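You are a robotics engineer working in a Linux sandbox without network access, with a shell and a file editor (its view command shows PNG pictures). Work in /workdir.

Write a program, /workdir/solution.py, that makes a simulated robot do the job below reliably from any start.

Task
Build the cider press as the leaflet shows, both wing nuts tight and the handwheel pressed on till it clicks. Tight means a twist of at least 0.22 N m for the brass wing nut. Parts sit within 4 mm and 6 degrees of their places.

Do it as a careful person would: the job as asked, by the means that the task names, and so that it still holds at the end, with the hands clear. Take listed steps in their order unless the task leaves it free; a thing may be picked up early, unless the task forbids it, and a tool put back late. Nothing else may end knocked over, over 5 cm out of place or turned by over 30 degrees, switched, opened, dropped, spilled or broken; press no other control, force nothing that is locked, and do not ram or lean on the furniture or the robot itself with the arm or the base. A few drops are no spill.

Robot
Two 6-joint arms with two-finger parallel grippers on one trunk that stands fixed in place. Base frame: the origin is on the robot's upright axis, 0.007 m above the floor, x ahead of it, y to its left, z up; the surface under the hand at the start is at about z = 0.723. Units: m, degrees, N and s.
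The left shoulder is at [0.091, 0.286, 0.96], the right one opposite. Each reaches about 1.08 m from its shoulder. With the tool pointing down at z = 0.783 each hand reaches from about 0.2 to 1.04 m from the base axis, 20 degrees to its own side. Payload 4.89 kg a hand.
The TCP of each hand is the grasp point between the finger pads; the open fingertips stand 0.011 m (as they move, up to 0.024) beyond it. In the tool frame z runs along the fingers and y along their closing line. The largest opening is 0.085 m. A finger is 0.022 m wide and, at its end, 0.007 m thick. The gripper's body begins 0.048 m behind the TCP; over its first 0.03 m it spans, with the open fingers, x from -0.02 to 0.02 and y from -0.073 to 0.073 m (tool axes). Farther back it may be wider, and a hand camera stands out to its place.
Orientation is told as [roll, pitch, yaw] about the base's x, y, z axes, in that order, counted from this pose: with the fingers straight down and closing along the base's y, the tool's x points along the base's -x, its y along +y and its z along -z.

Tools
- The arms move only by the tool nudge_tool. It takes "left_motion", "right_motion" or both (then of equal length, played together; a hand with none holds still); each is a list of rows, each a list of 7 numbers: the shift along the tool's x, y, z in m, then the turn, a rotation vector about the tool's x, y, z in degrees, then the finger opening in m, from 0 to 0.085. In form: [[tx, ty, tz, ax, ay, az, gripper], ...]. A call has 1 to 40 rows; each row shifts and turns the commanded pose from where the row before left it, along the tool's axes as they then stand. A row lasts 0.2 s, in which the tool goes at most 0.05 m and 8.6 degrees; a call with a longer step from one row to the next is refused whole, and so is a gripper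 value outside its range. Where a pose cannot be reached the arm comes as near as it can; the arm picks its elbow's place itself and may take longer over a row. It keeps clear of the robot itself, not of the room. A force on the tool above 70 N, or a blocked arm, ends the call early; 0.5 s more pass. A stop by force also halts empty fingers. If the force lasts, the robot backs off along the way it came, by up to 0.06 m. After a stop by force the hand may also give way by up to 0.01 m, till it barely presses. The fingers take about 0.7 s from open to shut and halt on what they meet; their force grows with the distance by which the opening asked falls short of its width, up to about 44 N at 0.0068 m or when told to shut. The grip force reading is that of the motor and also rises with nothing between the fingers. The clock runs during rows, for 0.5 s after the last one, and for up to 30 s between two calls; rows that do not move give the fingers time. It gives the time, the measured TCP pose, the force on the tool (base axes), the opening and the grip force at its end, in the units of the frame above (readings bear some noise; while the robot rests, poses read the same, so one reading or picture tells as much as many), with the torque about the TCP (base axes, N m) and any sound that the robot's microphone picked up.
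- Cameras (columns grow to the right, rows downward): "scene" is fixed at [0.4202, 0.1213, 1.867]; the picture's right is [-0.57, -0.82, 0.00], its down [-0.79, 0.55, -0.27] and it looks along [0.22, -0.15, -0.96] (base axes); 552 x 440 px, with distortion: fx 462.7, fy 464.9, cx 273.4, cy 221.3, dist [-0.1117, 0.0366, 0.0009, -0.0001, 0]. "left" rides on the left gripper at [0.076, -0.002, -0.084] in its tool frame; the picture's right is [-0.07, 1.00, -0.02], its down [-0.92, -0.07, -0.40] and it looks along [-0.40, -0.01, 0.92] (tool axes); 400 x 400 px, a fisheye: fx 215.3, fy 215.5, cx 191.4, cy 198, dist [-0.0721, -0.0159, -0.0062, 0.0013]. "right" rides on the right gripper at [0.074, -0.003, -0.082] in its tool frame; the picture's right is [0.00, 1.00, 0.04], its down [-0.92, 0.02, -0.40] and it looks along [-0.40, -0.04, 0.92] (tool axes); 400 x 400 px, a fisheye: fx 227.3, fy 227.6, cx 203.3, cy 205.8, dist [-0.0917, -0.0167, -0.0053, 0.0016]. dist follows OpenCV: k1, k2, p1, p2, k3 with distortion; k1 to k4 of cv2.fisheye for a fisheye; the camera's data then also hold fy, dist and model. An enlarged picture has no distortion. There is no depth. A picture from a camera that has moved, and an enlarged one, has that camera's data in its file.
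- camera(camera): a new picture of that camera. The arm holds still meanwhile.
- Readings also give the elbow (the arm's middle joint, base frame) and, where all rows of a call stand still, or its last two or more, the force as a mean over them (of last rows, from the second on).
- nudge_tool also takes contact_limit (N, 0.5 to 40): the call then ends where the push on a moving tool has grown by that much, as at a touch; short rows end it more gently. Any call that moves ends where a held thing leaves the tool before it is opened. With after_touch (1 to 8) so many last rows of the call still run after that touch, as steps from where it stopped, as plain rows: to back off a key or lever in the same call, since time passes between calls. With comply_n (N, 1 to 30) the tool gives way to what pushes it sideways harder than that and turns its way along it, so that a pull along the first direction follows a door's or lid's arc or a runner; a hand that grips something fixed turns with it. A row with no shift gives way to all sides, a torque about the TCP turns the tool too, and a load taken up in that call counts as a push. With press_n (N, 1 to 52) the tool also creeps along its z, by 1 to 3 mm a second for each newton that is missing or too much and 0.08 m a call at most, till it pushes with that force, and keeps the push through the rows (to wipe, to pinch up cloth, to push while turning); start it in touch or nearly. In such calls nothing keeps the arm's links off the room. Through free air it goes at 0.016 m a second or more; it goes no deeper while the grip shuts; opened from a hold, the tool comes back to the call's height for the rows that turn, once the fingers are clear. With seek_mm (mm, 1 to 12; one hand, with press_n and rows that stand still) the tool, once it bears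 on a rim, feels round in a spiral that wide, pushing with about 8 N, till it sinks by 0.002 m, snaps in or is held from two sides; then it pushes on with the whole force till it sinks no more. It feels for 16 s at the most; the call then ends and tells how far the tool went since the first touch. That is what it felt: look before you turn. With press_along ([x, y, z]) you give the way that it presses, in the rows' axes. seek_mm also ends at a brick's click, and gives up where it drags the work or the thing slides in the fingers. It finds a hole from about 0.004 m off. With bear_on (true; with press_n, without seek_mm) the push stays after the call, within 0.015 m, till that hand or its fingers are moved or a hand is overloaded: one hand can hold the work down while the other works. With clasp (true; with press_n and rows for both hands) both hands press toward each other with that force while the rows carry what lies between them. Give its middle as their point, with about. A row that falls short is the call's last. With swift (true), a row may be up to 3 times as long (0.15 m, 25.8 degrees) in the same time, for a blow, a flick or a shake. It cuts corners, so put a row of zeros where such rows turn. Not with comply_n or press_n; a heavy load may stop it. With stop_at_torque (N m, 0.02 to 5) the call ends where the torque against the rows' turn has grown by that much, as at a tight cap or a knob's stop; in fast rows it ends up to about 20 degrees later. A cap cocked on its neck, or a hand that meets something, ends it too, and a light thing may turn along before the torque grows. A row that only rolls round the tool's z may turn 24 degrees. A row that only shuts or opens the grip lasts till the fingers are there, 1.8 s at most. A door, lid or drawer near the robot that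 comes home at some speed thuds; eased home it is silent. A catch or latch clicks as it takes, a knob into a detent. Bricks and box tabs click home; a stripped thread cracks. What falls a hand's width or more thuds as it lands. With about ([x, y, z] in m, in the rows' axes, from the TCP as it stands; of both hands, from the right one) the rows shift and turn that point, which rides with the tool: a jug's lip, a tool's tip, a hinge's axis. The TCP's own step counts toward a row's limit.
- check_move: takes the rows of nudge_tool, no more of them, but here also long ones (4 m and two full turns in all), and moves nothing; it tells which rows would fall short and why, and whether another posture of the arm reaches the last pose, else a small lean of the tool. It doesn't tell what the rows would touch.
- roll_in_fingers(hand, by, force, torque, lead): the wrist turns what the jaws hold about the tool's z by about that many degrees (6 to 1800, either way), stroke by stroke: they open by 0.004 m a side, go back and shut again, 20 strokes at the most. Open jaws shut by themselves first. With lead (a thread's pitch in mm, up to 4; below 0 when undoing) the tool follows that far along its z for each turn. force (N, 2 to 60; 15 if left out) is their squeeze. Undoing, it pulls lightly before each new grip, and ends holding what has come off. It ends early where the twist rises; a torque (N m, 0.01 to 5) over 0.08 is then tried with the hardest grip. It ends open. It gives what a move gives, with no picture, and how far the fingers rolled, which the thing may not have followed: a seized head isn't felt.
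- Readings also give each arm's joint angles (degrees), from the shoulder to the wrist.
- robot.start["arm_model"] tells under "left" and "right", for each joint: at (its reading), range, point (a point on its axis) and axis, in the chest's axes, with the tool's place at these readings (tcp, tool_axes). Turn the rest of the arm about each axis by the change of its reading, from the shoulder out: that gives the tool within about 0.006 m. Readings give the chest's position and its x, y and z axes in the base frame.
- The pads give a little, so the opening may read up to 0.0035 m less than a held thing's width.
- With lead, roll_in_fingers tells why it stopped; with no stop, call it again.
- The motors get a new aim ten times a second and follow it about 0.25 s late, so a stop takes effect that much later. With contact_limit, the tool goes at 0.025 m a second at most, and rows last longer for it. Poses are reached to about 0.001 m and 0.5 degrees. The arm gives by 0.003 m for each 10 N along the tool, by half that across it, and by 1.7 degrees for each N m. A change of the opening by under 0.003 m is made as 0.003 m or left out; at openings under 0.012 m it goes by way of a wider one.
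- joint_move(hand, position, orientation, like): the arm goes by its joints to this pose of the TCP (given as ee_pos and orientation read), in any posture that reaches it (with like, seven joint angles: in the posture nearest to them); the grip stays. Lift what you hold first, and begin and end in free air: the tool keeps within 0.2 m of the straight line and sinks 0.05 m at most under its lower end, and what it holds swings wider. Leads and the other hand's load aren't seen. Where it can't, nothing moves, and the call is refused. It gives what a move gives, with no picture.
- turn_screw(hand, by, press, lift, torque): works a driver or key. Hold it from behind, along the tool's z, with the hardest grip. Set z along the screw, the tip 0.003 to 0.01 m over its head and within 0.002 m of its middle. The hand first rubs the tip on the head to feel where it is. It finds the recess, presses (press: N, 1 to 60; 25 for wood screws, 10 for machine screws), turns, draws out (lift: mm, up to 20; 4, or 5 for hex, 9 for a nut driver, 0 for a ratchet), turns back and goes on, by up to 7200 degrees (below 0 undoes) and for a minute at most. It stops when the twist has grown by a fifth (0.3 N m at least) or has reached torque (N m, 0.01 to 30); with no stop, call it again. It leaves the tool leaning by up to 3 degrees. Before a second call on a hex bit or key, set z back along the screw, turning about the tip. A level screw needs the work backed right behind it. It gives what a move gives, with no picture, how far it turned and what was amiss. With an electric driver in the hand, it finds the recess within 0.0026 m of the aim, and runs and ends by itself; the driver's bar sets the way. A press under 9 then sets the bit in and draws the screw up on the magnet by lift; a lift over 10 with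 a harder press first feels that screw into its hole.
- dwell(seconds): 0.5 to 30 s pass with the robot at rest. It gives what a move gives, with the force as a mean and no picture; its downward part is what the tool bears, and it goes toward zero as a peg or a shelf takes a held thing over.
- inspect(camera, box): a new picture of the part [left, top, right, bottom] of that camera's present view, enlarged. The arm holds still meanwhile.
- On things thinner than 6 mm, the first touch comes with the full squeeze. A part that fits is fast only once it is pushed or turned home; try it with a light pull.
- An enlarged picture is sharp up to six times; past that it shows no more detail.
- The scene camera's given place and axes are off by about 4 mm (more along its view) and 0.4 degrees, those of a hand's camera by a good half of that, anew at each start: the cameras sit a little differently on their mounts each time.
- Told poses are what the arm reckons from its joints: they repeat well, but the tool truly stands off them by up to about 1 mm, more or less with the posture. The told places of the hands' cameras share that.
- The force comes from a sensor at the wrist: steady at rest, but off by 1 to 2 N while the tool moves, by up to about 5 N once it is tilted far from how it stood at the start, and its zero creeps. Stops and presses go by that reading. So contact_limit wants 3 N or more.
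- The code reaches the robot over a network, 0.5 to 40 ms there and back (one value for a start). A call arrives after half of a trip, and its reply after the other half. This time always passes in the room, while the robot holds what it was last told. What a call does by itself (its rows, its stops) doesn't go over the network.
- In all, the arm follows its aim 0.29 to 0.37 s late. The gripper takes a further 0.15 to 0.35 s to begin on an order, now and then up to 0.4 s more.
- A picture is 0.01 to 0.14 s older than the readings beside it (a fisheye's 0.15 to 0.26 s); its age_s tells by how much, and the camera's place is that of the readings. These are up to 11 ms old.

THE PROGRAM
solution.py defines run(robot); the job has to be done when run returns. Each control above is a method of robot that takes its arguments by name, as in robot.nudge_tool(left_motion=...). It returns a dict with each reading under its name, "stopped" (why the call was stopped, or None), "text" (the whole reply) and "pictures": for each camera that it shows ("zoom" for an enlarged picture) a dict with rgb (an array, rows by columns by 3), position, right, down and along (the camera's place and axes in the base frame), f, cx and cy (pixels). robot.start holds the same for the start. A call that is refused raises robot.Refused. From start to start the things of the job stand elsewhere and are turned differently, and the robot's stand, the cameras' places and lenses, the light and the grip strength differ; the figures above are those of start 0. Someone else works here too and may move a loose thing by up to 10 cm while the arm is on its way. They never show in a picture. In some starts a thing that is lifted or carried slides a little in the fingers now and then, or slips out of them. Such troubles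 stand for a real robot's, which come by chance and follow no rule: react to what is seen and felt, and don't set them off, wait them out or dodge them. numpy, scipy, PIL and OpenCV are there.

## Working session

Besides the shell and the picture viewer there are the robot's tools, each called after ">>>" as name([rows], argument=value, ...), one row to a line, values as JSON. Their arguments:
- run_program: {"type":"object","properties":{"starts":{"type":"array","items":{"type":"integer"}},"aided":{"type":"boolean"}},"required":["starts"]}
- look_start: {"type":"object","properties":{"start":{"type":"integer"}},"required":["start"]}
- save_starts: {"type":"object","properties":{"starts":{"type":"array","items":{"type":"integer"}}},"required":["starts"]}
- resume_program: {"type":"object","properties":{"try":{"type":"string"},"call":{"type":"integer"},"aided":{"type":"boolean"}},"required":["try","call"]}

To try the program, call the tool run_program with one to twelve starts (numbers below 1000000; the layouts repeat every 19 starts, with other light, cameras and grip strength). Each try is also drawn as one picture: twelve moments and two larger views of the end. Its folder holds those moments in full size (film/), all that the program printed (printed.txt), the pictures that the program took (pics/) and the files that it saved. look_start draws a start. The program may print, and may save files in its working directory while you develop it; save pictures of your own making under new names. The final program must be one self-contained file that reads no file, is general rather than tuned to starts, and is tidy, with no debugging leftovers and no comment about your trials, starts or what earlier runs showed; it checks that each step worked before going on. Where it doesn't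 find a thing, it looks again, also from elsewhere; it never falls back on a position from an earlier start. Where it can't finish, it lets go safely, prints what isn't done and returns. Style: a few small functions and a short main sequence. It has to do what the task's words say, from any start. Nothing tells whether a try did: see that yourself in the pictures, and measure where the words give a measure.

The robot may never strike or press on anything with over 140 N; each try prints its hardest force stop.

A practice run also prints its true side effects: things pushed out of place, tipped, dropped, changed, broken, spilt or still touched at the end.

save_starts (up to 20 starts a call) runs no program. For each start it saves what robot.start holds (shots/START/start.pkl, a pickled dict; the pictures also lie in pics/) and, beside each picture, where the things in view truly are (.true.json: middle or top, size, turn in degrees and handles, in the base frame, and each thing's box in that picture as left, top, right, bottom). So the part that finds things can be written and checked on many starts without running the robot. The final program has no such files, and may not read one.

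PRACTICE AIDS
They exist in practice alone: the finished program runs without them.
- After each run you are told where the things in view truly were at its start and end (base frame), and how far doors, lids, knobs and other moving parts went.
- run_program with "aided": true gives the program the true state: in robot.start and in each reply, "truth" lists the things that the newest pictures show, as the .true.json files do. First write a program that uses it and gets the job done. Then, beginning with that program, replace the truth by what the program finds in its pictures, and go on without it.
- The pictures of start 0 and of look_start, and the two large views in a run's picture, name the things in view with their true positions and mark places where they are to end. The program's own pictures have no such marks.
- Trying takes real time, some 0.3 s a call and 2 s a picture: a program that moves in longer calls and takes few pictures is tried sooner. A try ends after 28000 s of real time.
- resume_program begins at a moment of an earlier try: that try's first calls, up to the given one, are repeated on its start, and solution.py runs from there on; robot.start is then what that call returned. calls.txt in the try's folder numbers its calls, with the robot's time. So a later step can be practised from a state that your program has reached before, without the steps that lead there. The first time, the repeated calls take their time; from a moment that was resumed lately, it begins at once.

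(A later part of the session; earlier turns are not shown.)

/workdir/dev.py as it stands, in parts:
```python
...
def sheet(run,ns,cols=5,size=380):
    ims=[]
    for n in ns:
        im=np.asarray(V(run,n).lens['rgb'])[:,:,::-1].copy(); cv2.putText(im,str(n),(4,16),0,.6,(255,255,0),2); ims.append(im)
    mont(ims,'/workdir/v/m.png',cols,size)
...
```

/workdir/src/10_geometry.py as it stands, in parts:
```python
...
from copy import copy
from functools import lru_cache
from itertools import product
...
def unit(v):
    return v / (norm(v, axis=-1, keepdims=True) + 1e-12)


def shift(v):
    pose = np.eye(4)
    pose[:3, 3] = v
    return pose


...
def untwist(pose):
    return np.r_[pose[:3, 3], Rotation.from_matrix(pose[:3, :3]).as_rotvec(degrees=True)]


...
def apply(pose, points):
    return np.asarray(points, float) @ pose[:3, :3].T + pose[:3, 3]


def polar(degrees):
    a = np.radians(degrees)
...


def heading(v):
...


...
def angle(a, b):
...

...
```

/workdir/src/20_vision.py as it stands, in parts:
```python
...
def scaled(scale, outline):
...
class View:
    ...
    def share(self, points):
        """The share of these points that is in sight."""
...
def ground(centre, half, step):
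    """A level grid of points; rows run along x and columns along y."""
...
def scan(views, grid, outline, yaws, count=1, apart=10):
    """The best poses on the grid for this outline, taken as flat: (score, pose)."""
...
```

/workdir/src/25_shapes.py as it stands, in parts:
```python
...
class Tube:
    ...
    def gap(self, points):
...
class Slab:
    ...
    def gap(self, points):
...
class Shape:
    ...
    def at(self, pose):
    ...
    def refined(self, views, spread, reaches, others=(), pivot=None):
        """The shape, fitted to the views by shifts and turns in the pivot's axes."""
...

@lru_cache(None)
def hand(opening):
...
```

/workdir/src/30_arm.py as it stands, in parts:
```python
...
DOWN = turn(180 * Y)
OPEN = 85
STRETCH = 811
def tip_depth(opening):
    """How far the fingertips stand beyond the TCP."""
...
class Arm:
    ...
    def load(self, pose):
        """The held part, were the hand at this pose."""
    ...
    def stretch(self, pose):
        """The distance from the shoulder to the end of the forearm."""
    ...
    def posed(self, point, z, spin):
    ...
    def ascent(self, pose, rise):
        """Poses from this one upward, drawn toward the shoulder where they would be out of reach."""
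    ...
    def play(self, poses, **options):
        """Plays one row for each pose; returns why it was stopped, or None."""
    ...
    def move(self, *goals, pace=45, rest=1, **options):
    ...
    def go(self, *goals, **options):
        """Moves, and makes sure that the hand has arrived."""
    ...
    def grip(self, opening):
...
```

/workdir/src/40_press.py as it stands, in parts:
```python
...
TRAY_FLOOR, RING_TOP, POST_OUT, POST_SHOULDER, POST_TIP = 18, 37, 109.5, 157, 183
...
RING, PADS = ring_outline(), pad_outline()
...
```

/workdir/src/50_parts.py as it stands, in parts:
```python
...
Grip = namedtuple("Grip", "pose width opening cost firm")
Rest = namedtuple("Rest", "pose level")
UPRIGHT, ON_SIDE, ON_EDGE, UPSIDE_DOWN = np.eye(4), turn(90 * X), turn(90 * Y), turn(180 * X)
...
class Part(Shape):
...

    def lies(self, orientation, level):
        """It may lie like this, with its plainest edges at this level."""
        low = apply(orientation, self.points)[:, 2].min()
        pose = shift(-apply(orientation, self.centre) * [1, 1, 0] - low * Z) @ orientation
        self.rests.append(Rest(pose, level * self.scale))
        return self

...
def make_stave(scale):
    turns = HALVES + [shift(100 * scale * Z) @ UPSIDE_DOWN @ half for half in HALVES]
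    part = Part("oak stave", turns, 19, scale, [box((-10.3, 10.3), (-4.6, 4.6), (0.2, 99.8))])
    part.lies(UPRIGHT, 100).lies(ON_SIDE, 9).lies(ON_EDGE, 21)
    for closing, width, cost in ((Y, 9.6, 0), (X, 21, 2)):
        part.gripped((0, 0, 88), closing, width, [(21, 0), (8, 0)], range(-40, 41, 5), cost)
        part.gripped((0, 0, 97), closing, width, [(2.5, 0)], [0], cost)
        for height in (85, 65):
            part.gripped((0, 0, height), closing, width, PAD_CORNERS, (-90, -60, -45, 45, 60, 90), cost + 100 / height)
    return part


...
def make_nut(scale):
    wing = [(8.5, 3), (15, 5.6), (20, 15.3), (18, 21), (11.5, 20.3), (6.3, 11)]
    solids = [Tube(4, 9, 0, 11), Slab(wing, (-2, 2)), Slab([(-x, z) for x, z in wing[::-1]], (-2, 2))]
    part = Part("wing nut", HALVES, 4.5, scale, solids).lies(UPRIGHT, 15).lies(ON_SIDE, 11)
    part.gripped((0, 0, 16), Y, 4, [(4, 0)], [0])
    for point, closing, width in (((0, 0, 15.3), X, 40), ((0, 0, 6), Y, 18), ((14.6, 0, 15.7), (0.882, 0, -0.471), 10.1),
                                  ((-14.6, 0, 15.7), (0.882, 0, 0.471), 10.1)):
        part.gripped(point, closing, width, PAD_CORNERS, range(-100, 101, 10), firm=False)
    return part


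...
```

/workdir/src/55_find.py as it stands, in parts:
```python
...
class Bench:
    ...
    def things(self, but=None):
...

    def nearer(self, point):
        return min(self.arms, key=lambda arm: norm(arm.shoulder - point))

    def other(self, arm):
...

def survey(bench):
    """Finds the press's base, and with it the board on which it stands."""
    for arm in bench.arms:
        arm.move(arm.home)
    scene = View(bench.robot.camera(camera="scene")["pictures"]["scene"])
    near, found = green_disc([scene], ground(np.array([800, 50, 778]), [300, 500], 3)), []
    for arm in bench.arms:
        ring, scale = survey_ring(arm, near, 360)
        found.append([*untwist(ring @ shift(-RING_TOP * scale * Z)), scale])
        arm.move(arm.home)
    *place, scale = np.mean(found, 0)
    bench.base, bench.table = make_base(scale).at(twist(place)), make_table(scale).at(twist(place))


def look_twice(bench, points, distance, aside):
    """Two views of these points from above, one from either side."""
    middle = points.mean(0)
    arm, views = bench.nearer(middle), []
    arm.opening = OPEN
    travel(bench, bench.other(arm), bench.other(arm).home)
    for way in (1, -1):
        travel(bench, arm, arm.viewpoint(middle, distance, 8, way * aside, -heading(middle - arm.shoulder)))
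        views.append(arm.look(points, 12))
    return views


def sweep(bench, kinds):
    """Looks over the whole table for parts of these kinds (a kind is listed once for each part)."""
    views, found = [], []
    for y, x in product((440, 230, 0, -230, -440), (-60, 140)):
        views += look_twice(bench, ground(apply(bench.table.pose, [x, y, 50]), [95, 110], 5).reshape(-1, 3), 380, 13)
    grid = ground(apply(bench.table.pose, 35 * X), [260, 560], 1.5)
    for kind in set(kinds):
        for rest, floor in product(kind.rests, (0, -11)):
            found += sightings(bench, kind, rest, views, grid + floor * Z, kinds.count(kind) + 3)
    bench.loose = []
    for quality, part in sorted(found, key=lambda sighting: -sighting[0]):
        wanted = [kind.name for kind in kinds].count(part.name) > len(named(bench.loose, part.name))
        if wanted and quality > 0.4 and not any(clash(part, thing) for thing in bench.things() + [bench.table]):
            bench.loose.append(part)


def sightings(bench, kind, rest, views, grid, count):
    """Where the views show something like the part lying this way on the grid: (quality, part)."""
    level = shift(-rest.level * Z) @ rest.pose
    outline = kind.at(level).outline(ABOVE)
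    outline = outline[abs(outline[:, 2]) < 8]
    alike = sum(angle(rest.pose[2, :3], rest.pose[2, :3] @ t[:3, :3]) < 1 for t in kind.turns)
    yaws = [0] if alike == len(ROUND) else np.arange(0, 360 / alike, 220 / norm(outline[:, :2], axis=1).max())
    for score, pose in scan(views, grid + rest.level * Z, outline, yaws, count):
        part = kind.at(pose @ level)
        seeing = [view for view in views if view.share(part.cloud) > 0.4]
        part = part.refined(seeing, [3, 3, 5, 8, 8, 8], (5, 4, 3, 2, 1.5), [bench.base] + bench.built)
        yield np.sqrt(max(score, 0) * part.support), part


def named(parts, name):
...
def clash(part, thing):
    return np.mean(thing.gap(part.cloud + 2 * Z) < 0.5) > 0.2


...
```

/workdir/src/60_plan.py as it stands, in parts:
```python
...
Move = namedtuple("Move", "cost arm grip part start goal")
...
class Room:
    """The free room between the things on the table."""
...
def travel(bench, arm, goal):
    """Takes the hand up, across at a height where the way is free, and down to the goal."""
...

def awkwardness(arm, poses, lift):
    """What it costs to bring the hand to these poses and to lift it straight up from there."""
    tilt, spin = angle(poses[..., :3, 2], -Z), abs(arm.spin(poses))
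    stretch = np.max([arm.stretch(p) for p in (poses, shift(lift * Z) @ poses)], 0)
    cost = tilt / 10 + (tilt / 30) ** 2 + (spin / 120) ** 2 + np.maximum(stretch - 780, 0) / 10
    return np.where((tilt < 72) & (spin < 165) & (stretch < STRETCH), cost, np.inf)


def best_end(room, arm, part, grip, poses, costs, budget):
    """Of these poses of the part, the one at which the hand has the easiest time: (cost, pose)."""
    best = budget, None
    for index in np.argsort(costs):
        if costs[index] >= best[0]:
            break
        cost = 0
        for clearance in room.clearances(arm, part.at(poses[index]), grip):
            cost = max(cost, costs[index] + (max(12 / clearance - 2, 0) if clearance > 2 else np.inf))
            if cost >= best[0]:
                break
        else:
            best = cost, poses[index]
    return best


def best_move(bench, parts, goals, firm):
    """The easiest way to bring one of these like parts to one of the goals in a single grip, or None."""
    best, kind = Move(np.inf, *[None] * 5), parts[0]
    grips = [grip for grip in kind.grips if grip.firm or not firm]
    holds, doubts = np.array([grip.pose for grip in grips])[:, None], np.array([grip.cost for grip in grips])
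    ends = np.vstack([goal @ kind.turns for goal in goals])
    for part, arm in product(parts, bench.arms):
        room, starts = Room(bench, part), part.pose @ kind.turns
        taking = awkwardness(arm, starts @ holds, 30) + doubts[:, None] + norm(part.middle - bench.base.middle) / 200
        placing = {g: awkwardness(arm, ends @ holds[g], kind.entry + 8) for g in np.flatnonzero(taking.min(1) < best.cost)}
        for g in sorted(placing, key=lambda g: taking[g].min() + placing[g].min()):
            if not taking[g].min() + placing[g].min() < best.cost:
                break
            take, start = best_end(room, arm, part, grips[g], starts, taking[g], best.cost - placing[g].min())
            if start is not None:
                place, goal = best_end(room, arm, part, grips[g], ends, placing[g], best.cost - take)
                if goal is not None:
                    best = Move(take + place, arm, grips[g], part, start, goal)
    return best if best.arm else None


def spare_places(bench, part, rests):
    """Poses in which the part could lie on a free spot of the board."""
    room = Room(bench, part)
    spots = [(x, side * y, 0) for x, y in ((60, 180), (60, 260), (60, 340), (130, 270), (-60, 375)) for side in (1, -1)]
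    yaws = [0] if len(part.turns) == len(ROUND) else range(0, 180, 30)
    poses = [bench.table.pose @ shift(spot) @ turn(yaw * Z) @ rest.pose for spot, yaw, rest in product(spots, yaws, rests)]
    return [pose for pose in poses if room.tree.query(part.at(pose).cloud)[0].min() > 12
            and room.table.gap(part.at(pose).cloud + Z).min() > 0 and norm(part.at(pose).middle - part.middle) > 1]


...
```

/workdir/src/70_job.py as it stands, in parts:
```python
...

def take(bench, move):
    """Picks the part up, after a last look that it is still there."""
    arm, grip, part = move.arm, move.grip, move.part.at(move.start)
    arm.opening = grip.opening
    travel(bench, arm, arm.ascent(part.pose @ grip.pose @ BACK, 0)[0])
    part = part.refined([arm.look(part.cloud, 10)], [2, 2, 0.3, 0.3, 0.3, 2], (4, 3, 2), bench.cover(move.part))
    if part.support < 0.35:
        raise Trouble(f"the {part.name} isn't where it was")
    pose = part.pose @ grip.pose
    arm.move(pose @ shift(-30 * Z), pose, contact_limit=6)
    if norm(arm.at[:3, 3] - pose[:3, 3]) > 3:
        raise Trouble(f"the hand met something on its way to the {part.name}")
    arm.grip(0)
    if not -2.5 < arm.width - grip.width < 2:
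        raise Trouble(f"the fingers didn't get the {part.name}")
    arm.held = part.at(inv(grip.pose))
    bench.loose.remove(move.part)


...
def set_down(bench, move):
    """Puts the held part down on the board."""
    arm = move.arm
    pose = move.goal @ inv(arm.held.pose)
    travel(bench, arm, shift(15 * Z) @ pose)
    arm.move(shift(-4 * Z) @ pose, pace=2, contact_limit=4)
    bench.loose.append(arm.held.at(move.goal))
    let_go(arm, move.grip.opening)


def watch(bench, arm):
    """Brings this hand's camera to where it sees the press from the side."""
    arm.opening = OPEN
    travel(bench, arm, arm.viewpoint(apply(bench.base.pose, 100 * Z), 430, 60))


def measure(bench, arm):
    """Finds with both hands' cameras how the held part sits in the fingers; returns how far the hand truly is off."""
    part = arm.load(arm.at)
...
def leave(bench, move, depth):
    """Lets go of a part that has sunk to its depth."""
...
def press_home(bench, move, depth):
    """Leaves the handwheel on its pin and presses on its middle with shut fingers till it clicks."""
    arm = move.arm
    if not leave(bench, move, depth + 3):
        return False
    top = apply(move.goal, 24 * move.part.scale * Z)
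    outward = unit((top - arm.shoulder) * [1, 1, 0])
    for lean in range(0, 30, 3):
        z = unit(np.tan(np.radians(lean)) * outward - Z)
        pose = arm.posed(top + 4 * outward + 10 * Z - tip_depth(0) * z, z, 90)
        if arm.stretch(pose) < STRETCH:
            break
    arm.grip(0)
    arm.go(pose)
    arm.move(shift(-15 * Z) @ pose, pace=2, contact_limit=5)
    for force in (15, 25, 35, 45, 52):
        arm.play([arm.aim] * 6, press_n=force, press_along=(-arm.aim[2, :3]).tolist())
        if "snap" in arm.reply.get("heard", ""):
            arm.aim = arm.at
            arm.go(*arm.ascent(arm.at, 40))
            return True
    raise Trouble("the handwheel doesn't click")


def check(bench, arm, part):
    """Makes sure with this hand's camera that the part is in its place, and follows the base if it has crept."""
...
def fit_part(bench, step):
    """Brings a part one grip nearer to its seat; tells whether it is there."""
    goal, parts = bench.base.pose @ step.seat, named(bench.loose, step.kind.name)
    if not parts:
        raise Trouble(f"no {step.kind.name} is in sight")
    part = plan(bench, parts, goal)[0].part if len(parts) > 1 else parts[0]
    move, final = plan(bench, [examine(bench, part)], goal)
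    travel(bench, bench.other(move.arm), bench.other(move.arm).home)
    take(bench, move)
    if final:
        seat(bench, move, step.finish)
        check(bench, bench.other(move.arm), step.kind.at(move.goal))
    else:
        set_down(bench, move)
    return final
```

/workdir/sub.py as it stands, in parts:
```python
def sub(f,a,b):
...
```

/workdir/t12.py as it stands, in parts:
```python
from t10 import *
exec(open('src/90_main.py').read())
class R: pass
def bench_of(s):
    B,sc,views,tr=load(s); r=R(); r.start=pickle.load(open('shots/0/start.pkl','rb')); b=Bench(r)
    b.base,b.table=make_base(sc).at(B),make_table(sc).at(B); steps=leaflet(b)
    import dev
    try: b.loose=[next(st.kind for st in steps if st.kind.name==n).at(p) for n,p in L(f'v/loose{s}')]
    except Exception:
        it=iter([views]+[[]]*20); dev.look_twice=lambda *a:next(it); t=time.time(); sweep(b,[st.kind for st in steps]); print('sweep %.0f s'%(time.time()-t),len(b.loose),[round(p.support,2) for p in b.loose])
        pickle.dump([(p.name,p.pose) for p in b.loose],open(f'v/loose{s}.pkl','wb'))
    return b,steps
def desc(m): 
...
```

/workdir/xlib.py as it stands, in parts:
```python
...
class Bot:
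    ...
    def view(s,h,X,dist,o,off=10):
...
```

```bash
cd /workdir && export OMP_NUM_THREADS=1 && python3 - <<'E'
from sub import sub
sub('src/55_find.py','''    grid = ground(apply(bench.table.pose, 35 * X), [260, 560], 1.5)
''','''    relocate(bench, [view for view in views if view.share(bench.base.cloud) > 0.1])
    grid = ground(apply(bench.table.pose, 35 * X), [260, 560], 1.5)
''')
sub('src/55_find.py','''    for quality, part in sorted(found, key=lambda sighting: -sighting[0]):''','''    for _, part in sorted(found, key=lambda sighting: -sighting[0]):''')
sub('src/55_find.py','if wanted and quality > 0.4 and not any','if wanted and not any')
sub('src/55_find.py','''        yield np.sqrt(max(score, 0) * part.support), part
''','''        if score > 0.35 and part.support > 0.42:
            yield part.support + 0.25 * score - 0.1 * rest.odd, part
''')
sub('src/55_find.py','''def sightings(''','''def relocate(bench, views):
    """Finds the press again, wherever it may have been pushed."""
    base, level = bench.base, RING_TOP * bench.base.scale * Z
    yaws = heading(base.pose[:3, 0]) + np.arange(-14, 15, 2)
    _, ring = scan(views, ground(apply(base.pose, level), 200, 1.5), scaled(base.scale, RING), yaws)[0]
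    found = [base.at(pose).refined(views, [3, 3, 0, 0, 0, 2], (4, 3, 2), bench.carried(pose))
             for pose in (base.pose, ring @ shift(-level))]
    base = max(found, key=lambda base: base.support)
    bench.base, bench.built = base, bench.carried(base.pose)


def sightings(''')
sub('src/55_find.py','''    def nearer(self, point):''','''    def carried(self, pose):
        """The built parts, were the base at this pose."""
        return [part.at(pose @ inv(self.base.pose) @ part.pose) for part in self.built]

    def nearer(self, point):''')
sub('src/55_find.py','''    return np.mean(thing.gap(part.cloud + 2 * Z) < 0.5) > 0.2
''','''    return np.mean(thing.gap(part.cloud + 3 * Z) < 0.5) > 0.2 or np.sum(part.gap(thing.cloud - 3 * Z) < -1.5) > 10
''')
sub('src/50_parts.py','"pose level")','"pose level odd")')
sub('src/50_parts.py','''    def lies(self, orientation, level):
        """It may lie like this, with its plainest edges at this level."""''','''    def lies(self, orientation, level, odd=False):
        """It may lie like this (odd: after a fall), with its plainest edges at this level."""''')
sub('src/50_parts.py','Rest(pose, level * self.scale)','Rest(pose, level * self.scale, odd)')
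sub('src/50_parts.py','.lies(ON_SIDE, 9).lies(ON_EDGE, 21)','.lies(ON_SIDE, 9, odd=True).lies(ON_EDGE, 21, odd=True)')
sub('src/50_parts.py','PAD_CORNERS, range(-100, 101, 10), firm=False','PAD_CORNERS, range(0, 121, 5), firm=False')
sub('src/60_plan.py','range(0, 180, 30)','range(-165, 0, 30)')
sub('src/60_plan.py','''    for part, arm in product(parts, bench.arms):
        room, starts = Room(bench, part), part.pose @ kind.turns
        taking = awkwardness(arm, starts @ holds, 30) + doubts[:, None] + norm(part.middle - bench.base.middle) / 200
        placing = {g: awkwardness(arm, ends @ holds[g], kind.entry + 8) for g in np.flatnonzero(taking.min(1) < best.cost)}
        for g in sorted(placing, key=lambda g: taking[g].min() + placing[g].min()):
            if not taking[g].min() + placing[g].min() < best.cost:
                break
            take, start = best_end(room, arm, part, grips[g], starts, taking[g], best.cost - placing[g].min())
            if start is not None:
                place, goal = best_end(room, arm, part, grips[g], ends, placing[g], best.cost - take)
                if goal is not None:
                    best = Move(take + place, arm, grips[g], part, start, goal)
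    return best if best.arm else None
''','''    rooms, options = {part: Room(bench, part) for part in parts}, []
    placing = cache(lambda arm, g: awkwardness(arm, ends @ holds[g], kind.entry + 8))
    best_goal = cache(lambda arm, g: best_end(rooms[kind], arm, kind, grips[g], ends, placing(arm, g)))
    for part, arm in product(parts, bench.arms):
        taking = awkwardness(arm, part.pose @ kind.turns @ holds, 30) + doubts + norm(part.middle - bench.base.middle) / 200
        options += [(taking[g].min() + placing(arm, g).min(), part, arm, g, taking[g])
                    for g in np.flatnonzero(taking.min(1) < np.inf)]
    for least, part, arm, g, taking in sorted(options, key=lambda option: option[0]):
        if least >= best.cost:
            break
        cost, start = best_end(rooms[part], arm, kind, grips[g], part.pose @ kind.turns, taking)
        if cost < best.cost and cost + best_goal(arm, g)[0] < best.cost:
            best = Move(cost + best_goal(arm, g)[0], arm, grips[g], part, start, best_goal(arm, g)[1])
    return best if best.arm else None
''')
sub('src/60_plan.py','''np.array([grip.pose for grip in grips])[:, None], np.array([grip.cost for grip in grips])''','''np.array([[grip.pose] for grip in grips]), np.array([[grip.cost] for grip in grips])''')
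sub('src/60_plan.py','poses, costs, budget):','poses, costs):')
sub('src/60_plan.py','best = budget, None','best = np.inf, None')
sub('src/10_geometry.py','import lru_cache','import cache')
sub('src/25_shapes.py','@lru_cache(None)','@cache')
sub('src/70_job.py','''    arm = move.arm
    if not leave(bench, move, depth + 3):
        return False
    top = apply(move.goal, 24 * move.part.scale * Z)
    outward = unit((top - arm.shoulder) * [1, 1, 0])
    for lean in range(0, 30, 3):
        z = unit(np.tan(np.radians(lean)) * outward - Z)
        pose = arm.posed(top + 4 * outward + 10 * Z - tip_depth(0) * z, z, 90)
        if arm.stretch(pose) < STRETCH:
            break
    arm.grip(0)
    arm.go(pose)
    arm.move(shift(-15 * Z) @ pose, pace=2, contact_limit=5)
    for force in (15, 25, 35, 45, 52):
        arm.play([arm.aim] * 6, press_n=force, press_along=(-arm.aim[2, :3]).tolist())
''','''    if not leave(bench, move, depth + 3):
        return False
    top = apply(move.goal, 24 * move.part.scale * Z)
    arm = bench.call(top)
    pose = arm.posed(top + tip_depth(0) * Z, -Z, 0)
    arm.grip(0)
    travel(bench, arm, shift(15 * Z) @ pose)
    arm.move(shift(-5 * Z) @ pose, pace=2, contact_limit=5)
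    for force in (15, 25, 35, 45, 52):
        arm.play([arm.aim] * 6, press_n=force)
''')
sub('src/70_job.py','''def take(bench, move):''','''def draw_near(bench):
    """Where the far pockets are out of easy reach, hooks the shut fingers into the ring and pulls the base a little."""
    base, arm = bench.base, bench.nearer(bench.base.middle)
    above = np.array([base.pose @ shift(55 * polar(a) + 136 * Z) @ DOWN for a in range(0, 360, 10)])
    pull = min(np.min([a.stretch(above) for a in bench.arms], 0).max() - STRETCH + 15, 38)
    if pull > 12:
        hook = base.pose @ shift((26 + tip_depth(0)) * Z) @ DOWN
        arm.grip(0)
        travel(bench, arm, hook)
        arm.go(hook @ shift((45 * base.scale - 11 + pull) * X), pace=4, rest=2)
        bench.base = base.at(base.pose @ shift(-pull * X))
        arm.go(hook @ shift(pull * X), rest=2)
        arm.go(*arm.ascent(arm.aim, 100))


def take(bench, move):''')
sub('src/70_job.py','bench.call(top)','call(bench, top)')
sub('src/70_job.py','check(bench, bench.other(move.arm), step','watch(bench, bench.other(move.arm))\n        check(bench, bench.other(move.arm), step')
sub('src/55_find.py','''    arm, views = bench.nearer(middle), []
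    arm.opening = OPEN
    travel(bench, bench.other(arm), bench.other(arm).home)
''','''    arm, views = call(bench, middle), []
    arm.opening = OPEN
''')
sub('src/60_plan.py','''def awkwardness(''','''def call(bench, point):
    """The arm that is nearer to the point; the other one makes way."""
    idle = bench.other(bench.nearer(point))
    travel(bench, idle, idle.home)
    return bench.other(idle)


def awkwardness(''')
sub('src/90_main.py','''        survey(bench)
''','''        survey(bench)
        draw_near(bench)
''')
sub('t12.py','''    return b,steps''','''    above = np.array([B @ shift(55 * polar(a) + 136 * Z) @ DOWN for a in range(0, 360, 10)])
    pull = min(np.min([a.stretch(above) for a in b.arms], 0).max() - STRETCH + 15, 38)
    if pull>12: b.base=b.base.at(B@shift(-pull*X))
    return b,steps''')
sub('t12.py','[round(p.support,2) for p in b.loose])','[int(100*p.support) for p in b.loose],untwist(inv(B)@b.base.pose))')
E
rm v/loose*; (timeout 570 python3 t12.py 1 2 3 4 6 > v/a.txt 2>&1 &  timeout 570 python3 t12.py 26 18 13 10 9 2>&1 | tail -20; wait; tail -20 v/a.txt)
```

```text
sweep 26 s 19 [81, 78, 72, 72, 69, 74, 71, 69, 68, 66, 70, 63, 67, 66, 67, 58, 66, 64, 62] [-0.39  0.09  0.    0.    0.    0.01]
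26 [817.  66.] blL c9 w3 t1/0 | drL c10 w15 t9/10 | oaL c6 w9 t0/0 | oaL c8 w9 t0/0 | oaL c7 w9 t0/0 | oaL c8 w9 t1/0 | oaL c8 w9 t0/0 | oaL c9 w9 t1/0 | oaR c8 w9 t0/0 | oaR c8 w9 t0/0 | oaR c6 w9 t0/0 | oaR c8 w9 t0/0 | oaR c7 w9 t0/0 | oaL c8 w9 t5/5 | FAIL no hand can get at the steel top hoop | scL c27 w15 t30/30 | wiR c31 w10 t20/68 REST 5s | wiL c12 w10 t15/5 REST 4s | wiR c7 w39 t0/0 REST | wiL c26 w39 t20/70 REST 15s | wiR c8 w4 t0/0 | haR c10 w54 t17/20
sweep 26 s 19 [88, 88, 81, 74, 81, 79, 75, 71, 65, 68, 72, 63, 64, 56, 66, 60, 58, 59, 52] [ 0.48 -1.15  0.    0.    0.    0.11]
18 [800. -25.] blL c9 w3 t6/0 | drL c6 w15 t1/0 | oaR c7 w10 t0/0 | oaR c6 w10 t0/0 | oaR c8 w10 t0/0 | oaR c7 w10 t0/0 | oaL c7 w10 t0/0 | oaR c7 w10 t0/0 | oaL c7 w10 t0/0 | oaL c6 w10 t0/0 | oaL c7 w10 t2/0 | oaL c6 w10 t1/0 | oaR c6 w10 t1/0 | oaR c7 w10 t7/0 | stR c10 w17 t0/0 3s | scR c25 w15 t25/25 | wiR c27 w40 t20/70 REST 14s | wiL c10 w40 t2/0 REST 2s | wiL c9 w4 t0/0 | wiR c9 w4 t0/0 | haR c7 w55 t7/10
sweep 25 s 18 [80, 74, 78, 77, 75, 68, 71, 70, 69, 71, 67, 60, 58, 65, 64, 59, 55, 59] [-0.05 -0.08  0.    0.    0.    0.12]
13 [732. 116.] blL c9 w3 t7/0 | drL c6 w15 t2/0 | oaL c6 w10 t0/0 | oaL c6 w10 t1/0 | oaL c7 w10 t0/0 | oaL c6 w10 t0/0 | oaL c7 w10 t1/0 | oaL c7 w10 t0/0 | oaR c6 w10 t0/0 | oaL c7 w10 t0/0 | oaL c7 w10 t1/0 | oaL c7 w21 t0/0 REST 27s | oaL c6 w10 t0/0 | oaL c7 w10 t0/0 | FAIL list index out of range | stR c7 w17 t0/0 | scL c6 w27 t1/0 | wiL c11 w10 t12/0 REST | wiL c25 w40 t70/20 REST 34s | wiR c7 w40 t0/0 REST 20s | wiR c7 w40 t0/0 REST 19s | wiR c9 w4 t0/0 | haL c7 w56 t3/0
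sweep 25 s 19 [77, 76, 79, 76, 72, 67, 72, 72, 70, 67, 69, 68, 64, 62, 61, 62, 67, 57, 59] [ 1.05  1.15  0.    0.    0.   -0.13]
10 [771. -60.] blL c9 w3 t6/0 | drL c6 w15 t0/0 | oaR c6 w9 t1/0 | oaR c7 w9 t1/0 | oaR c6 w9 t1/0 | oaR c7 w9 t1/0 | oaR c7 w9 t0/0 | oaL c8 w9 t0/0 2s | oaL c8 w9 t0/0 2s | oaL c6 w9 t0/0 | oaR c8 w9 t1/0 2s | oaL c7 w9 t0/0 | oaL c6 w9 t0/0 | oaR c7 w9 t6/0 | stR c11 w17 t8/0 4s | scR c13 w26 t10/10 | wiL c26 w40 t64/25 REST 14s | wiL c9 w4 t0/0 | wiR c25 w40 t29/60 REST 4s | wiR c9 w4 t0/0 | haR c6 w54 t4/0
sweep 25 s 19 [68, 71, 68, 73, 65, 70, 67, 67, 69, 60, 60, 61, 64, 62, 62, 55, 59, 57, 55] [ 0.14  0.21  0.    0.    0.   -0.22]
9 [776.  78.] blL c8 w3 t1/0 | drL c6 w15 t2/0 | oaL c6 w10 t1/0 | oaL c6 w10 t0/0 | oaL c7 w10 t0/0 | oaL c6 w10 t1/0 | oaL c7 w10 t0/0 | oaL c7 w10 t1/0 | oaR c6 w10 t0/0 | oaL c7 w10 t0/0 | oaL c9 w10 t0/0 2s | oaL c6 w10 t0/0 | oaR c12 w10 t0/0 3s | oaR c6 w10 t0/0 | stR c7 w17 t0/0 REST 8s | stL c27 w17 t50/50 REST 8s | stL c27 w17 t50/50 REST 12s | stL c27 w17 t50/50 REST 8s | scR c15 w27 t30/30 | wiL c25 w41 t63/25 REST 11s | wiR c26 w10 t38/60 REST 25s | wiR c7 w41 t0/0 REST | wiR c7 w41 t0/0 REST 2s | wiR c8 w4 t0/0 | haR c9 w57 t7/10
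sweep 25 s 19 [74, 71, 67, 71, 70, 67, 69, 68, 68, 68, 69, 68, 67, 64, 62, 51, 53, 43, 44] [ 0.34  0.88  0.    0.    0.   -0.05]
1 [777. 174.] blL c8 w3 t1/0 | drL c6 w15 t2/0 | oaL c6 w10 t0/0 | oaL c6 w10 t1/0 | oaL c7 w10 t1/0 | oaL c6 w10 t1/0 | oaL c7 w10 t2/5 | oaL c7 w10 t1/0 | oaL c7 w10 t0/0 | oaL c8 w10 t1/0 | oaR c9 w10 t10/10 | oaL c10 w10 t0/0 | oaL c6 w10 t0/0 | FAIL no hand can get at the oak stave | stR c8 w17 t0/0 | scL c8 w27 t1/0 | wiR c12 w10 t10/0 REST 12s | wiL c23 w40 t67/25 REST 6s | wiL c9 w4 t0/0 | wiR c8 w40 t0/0 REST 13s | wiR c25 w40 t20/70 REST 16s | wiR c10 w4 t0/0 | haR c12 w56 t17/20
sweep 25 s 19 [78, 76, 77, 74, 72, 68, 72, 75, 73, 74, 69, 71, 71, 64, 62, 68, 64, 61, 59] [0.02 0.05 0.   0.   0.   0.12]
2 [812.  67.] blL c10 w3 t7/0 | drL c7 w15 t2/0 | oaL c6 w9 t1/0 | oaL c7 w9 t1/0 | oaL c7 w9 t0/0 | oaL c8 w9 t0/0 | oaL c8 w9 t1/0 | oaL c8 w9 t0/0 | oaL c6 w9 t0/0 | oaR c8 w9 t1/0 | oaR c6 w9 t1/0 | oaR c8 w9 t0/0 | oaR c14 w9 t1/0 5s | oaR c6 w9 t1/0 | stR c7 w16 t0/0 REST 6s | FAIL no hand can get at the steel top hoop | scL c22 w15 t21/20 | wiL c30 w10 t31/64 REST 21s | wiL c8 w4 t0/0 | wiL c14 w10 t10/5 REST 7s | wiL c26 w39 t20/70 REST 16s | wiL c11 w4 t0/0 | haR c9 w54 t8/10
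sweep 25 s 18 [72, 77, 71, 74, 66, 63, 68, 60, 69, 64, 67, 57, 64, 61, 60, 59, 57, 58] [-0.08  0.05  0.    0.    0.   -0.14]
3 [749.  76.] blL c8 w3 t1/0 | drL c6 w15 t2/0 | oaL c6 w10 t0/0 | oaL c6 w10 t0/0 | oaL c7 w10 t0/0 | oaL c6 w10 t0/0 | oaL c7 w10 t0/0 | oaL c7 w10 t0/0 | oaR c6 w10 t0/0 | oaR c8 w10 t0/0 | oaR c25 w10 t45/45 12s | oaR c7 w10 t0/0 | oaL c7 w21 t0/0 REST 16s | oaL c6 w10 t0/0 | oaL c6 w10 t0/0 | stR c10 w17 t1/0 3s | scL c9 w27 t10/10 | wiL c24 w40 t44/45 REST 12s | wiL c9 w4 t0/0 | FAIL list index out of range | haR c7 w55 t5/0
sweep 24 s 19 [84, 81, 78, 80, 77, 75, 74, 72, 72, 74, 72, 73, 70, 72, 72, 67, 61, 62, 59] [-0.01  0.18  0.    0.    0.   -0.14]
4 [798.  32.] blL c9 w3 t7/0 | drL c7 w15 t1/0 | oaL c6 w10 t0/0 | oaL c7 w10 t0/0 | oaL c7 w10 t0/0 | oaL c8 w10 t0/0 | oaL c8 w10 t5/5 | oaR c7 w10 t0/0 | oaR c6 w10 t0/0 | oaR c7 w10 t0/0 | oaR c6 w10 t1/0 | oaR c8 w10 t0/0 | oaL c7 w10 t0/0 | oaL c6 w10 t0/0 | stR c11 w17 t9/0 3s | scL c21 w15 t20/20 | wiL c13 w10 t14/10 REST 6s | wiR c31 w10 t25/68 REST 5s | wiL c25 w40 t20/70 REST 11s | wiL c9 w4 t0/0 | wiR c8 w4 t0/0 | haR c8 w55 t8/10
sweep 24 s 19 [84, 84, 69, 72, 72, 67, 73, 67, 65, 64, 63, 64, 64, 62, 62, 58, 55, 47, 46] [-0.84  1.05  0.    0.    0.    0.13]
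6 [763. -44.] blL c8 w3 t1/0 | drL c6 w15 t2/0 | oaR c6 w10 t0/0 | oaR c6 w10 t1/0 | oaR c6 w10 t1/0 | oaR c7 w10 t0/0 | oaL c6 w10 t0/0 | oaL c7 w10 t0/0 | oaL c7 w10 t0/0 | oaL c6 w10 t1/0 | oaR c7 w10 t1/0 | oaL c6 w10 t0/0 | oaR c6 w10 t1/0 | oaR c6 w10 t1/0 | stR c10 w17 t1/0 3s | scR c13 w27 t19/20 | wiL c14 w10 t10/5 REST 4s | wiR c28 w41 t20/70 REST 5s | wiR c9 w4 t0/0 | wiL c9 w41 t0/0 REST 9s | wiL c25 w41 t70/20 REST 13s | wiL c7 w41 t0/0 REST | wiL c7 w41 t0/0 REST | haR c7 w56 t2/0
```

```bash
cd /workdir && export OMP_NUM_THREADS=1 && cat > t13.py <<'E'
from t12 import *
for s in (1,13,3):
    b,steps=bench_of(s); B,sc,views,tr=load(s); C=np.array([1000*np.array(x['centre']) for x in tr if 'stave' in x['name']])
    M=np.array([p.middle for p in named(b.loose,'oak stave')]); miss=[c for c in C if norm(M-c,axis=1).min()>8]
    print(s,'missed',[apply(inv(B),c).round() for c in miss],'false',[(apply(inv(B),p.middle).round(),round(angle(p.pose[:3,2],Z))) for p in named(b.loose,'oak stave') if norm(C-p.middle,axis=1).min()>8])
    k=steps[2 if miss else -2].kind
    for r in k.rests[:1+(not miss)]:
      for q,p in sightings(b,k,r,views,ground(apply(B,35*X),[260,560],1.5),15 if miss else 5):
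        if not miss or min(norm(p.middle-c) for c in miss)<15: print('  ',round(q,2),round(p.support,2),untwist(inv(B)@p.pose),[getattr(t,'name','fix') for t in b.things()+[b.table] if clash(p,t)])
b,steps=bench_of(3); sheet('017_start3',range(13,33,2),5,380)
E
python3 t13.py
```

```text
1 missed [array([ -69., -196.,   48.]), array([ -68., -254.,   48.])] false [(array([-165.,  166.,   41.]), 6), (array([229., -51.,  -0.]), 91)]
   0.91 0.75 [ -68.33 -254.6    -3.29   -0.03    0.12   90.72] ['fix']
   0.85 0.7 [ -68.99 -196.08   -4.32    0.67    0.82   85.84] ['fix']
13 missed [array([ -10., -256.,   51.])] false []
   0.85 0.68 [  -9.79 -255.69   -3.27    0.45    0.11   89.1 ] ['fix']
3 missed [array([ -31., -238.,   50.])] false [(array([ -30., -217.,   50.]), 0)]
   0.71 0.56 [ -31.47 -236.8    -0.39    0.49    0.14  101.38] []
```

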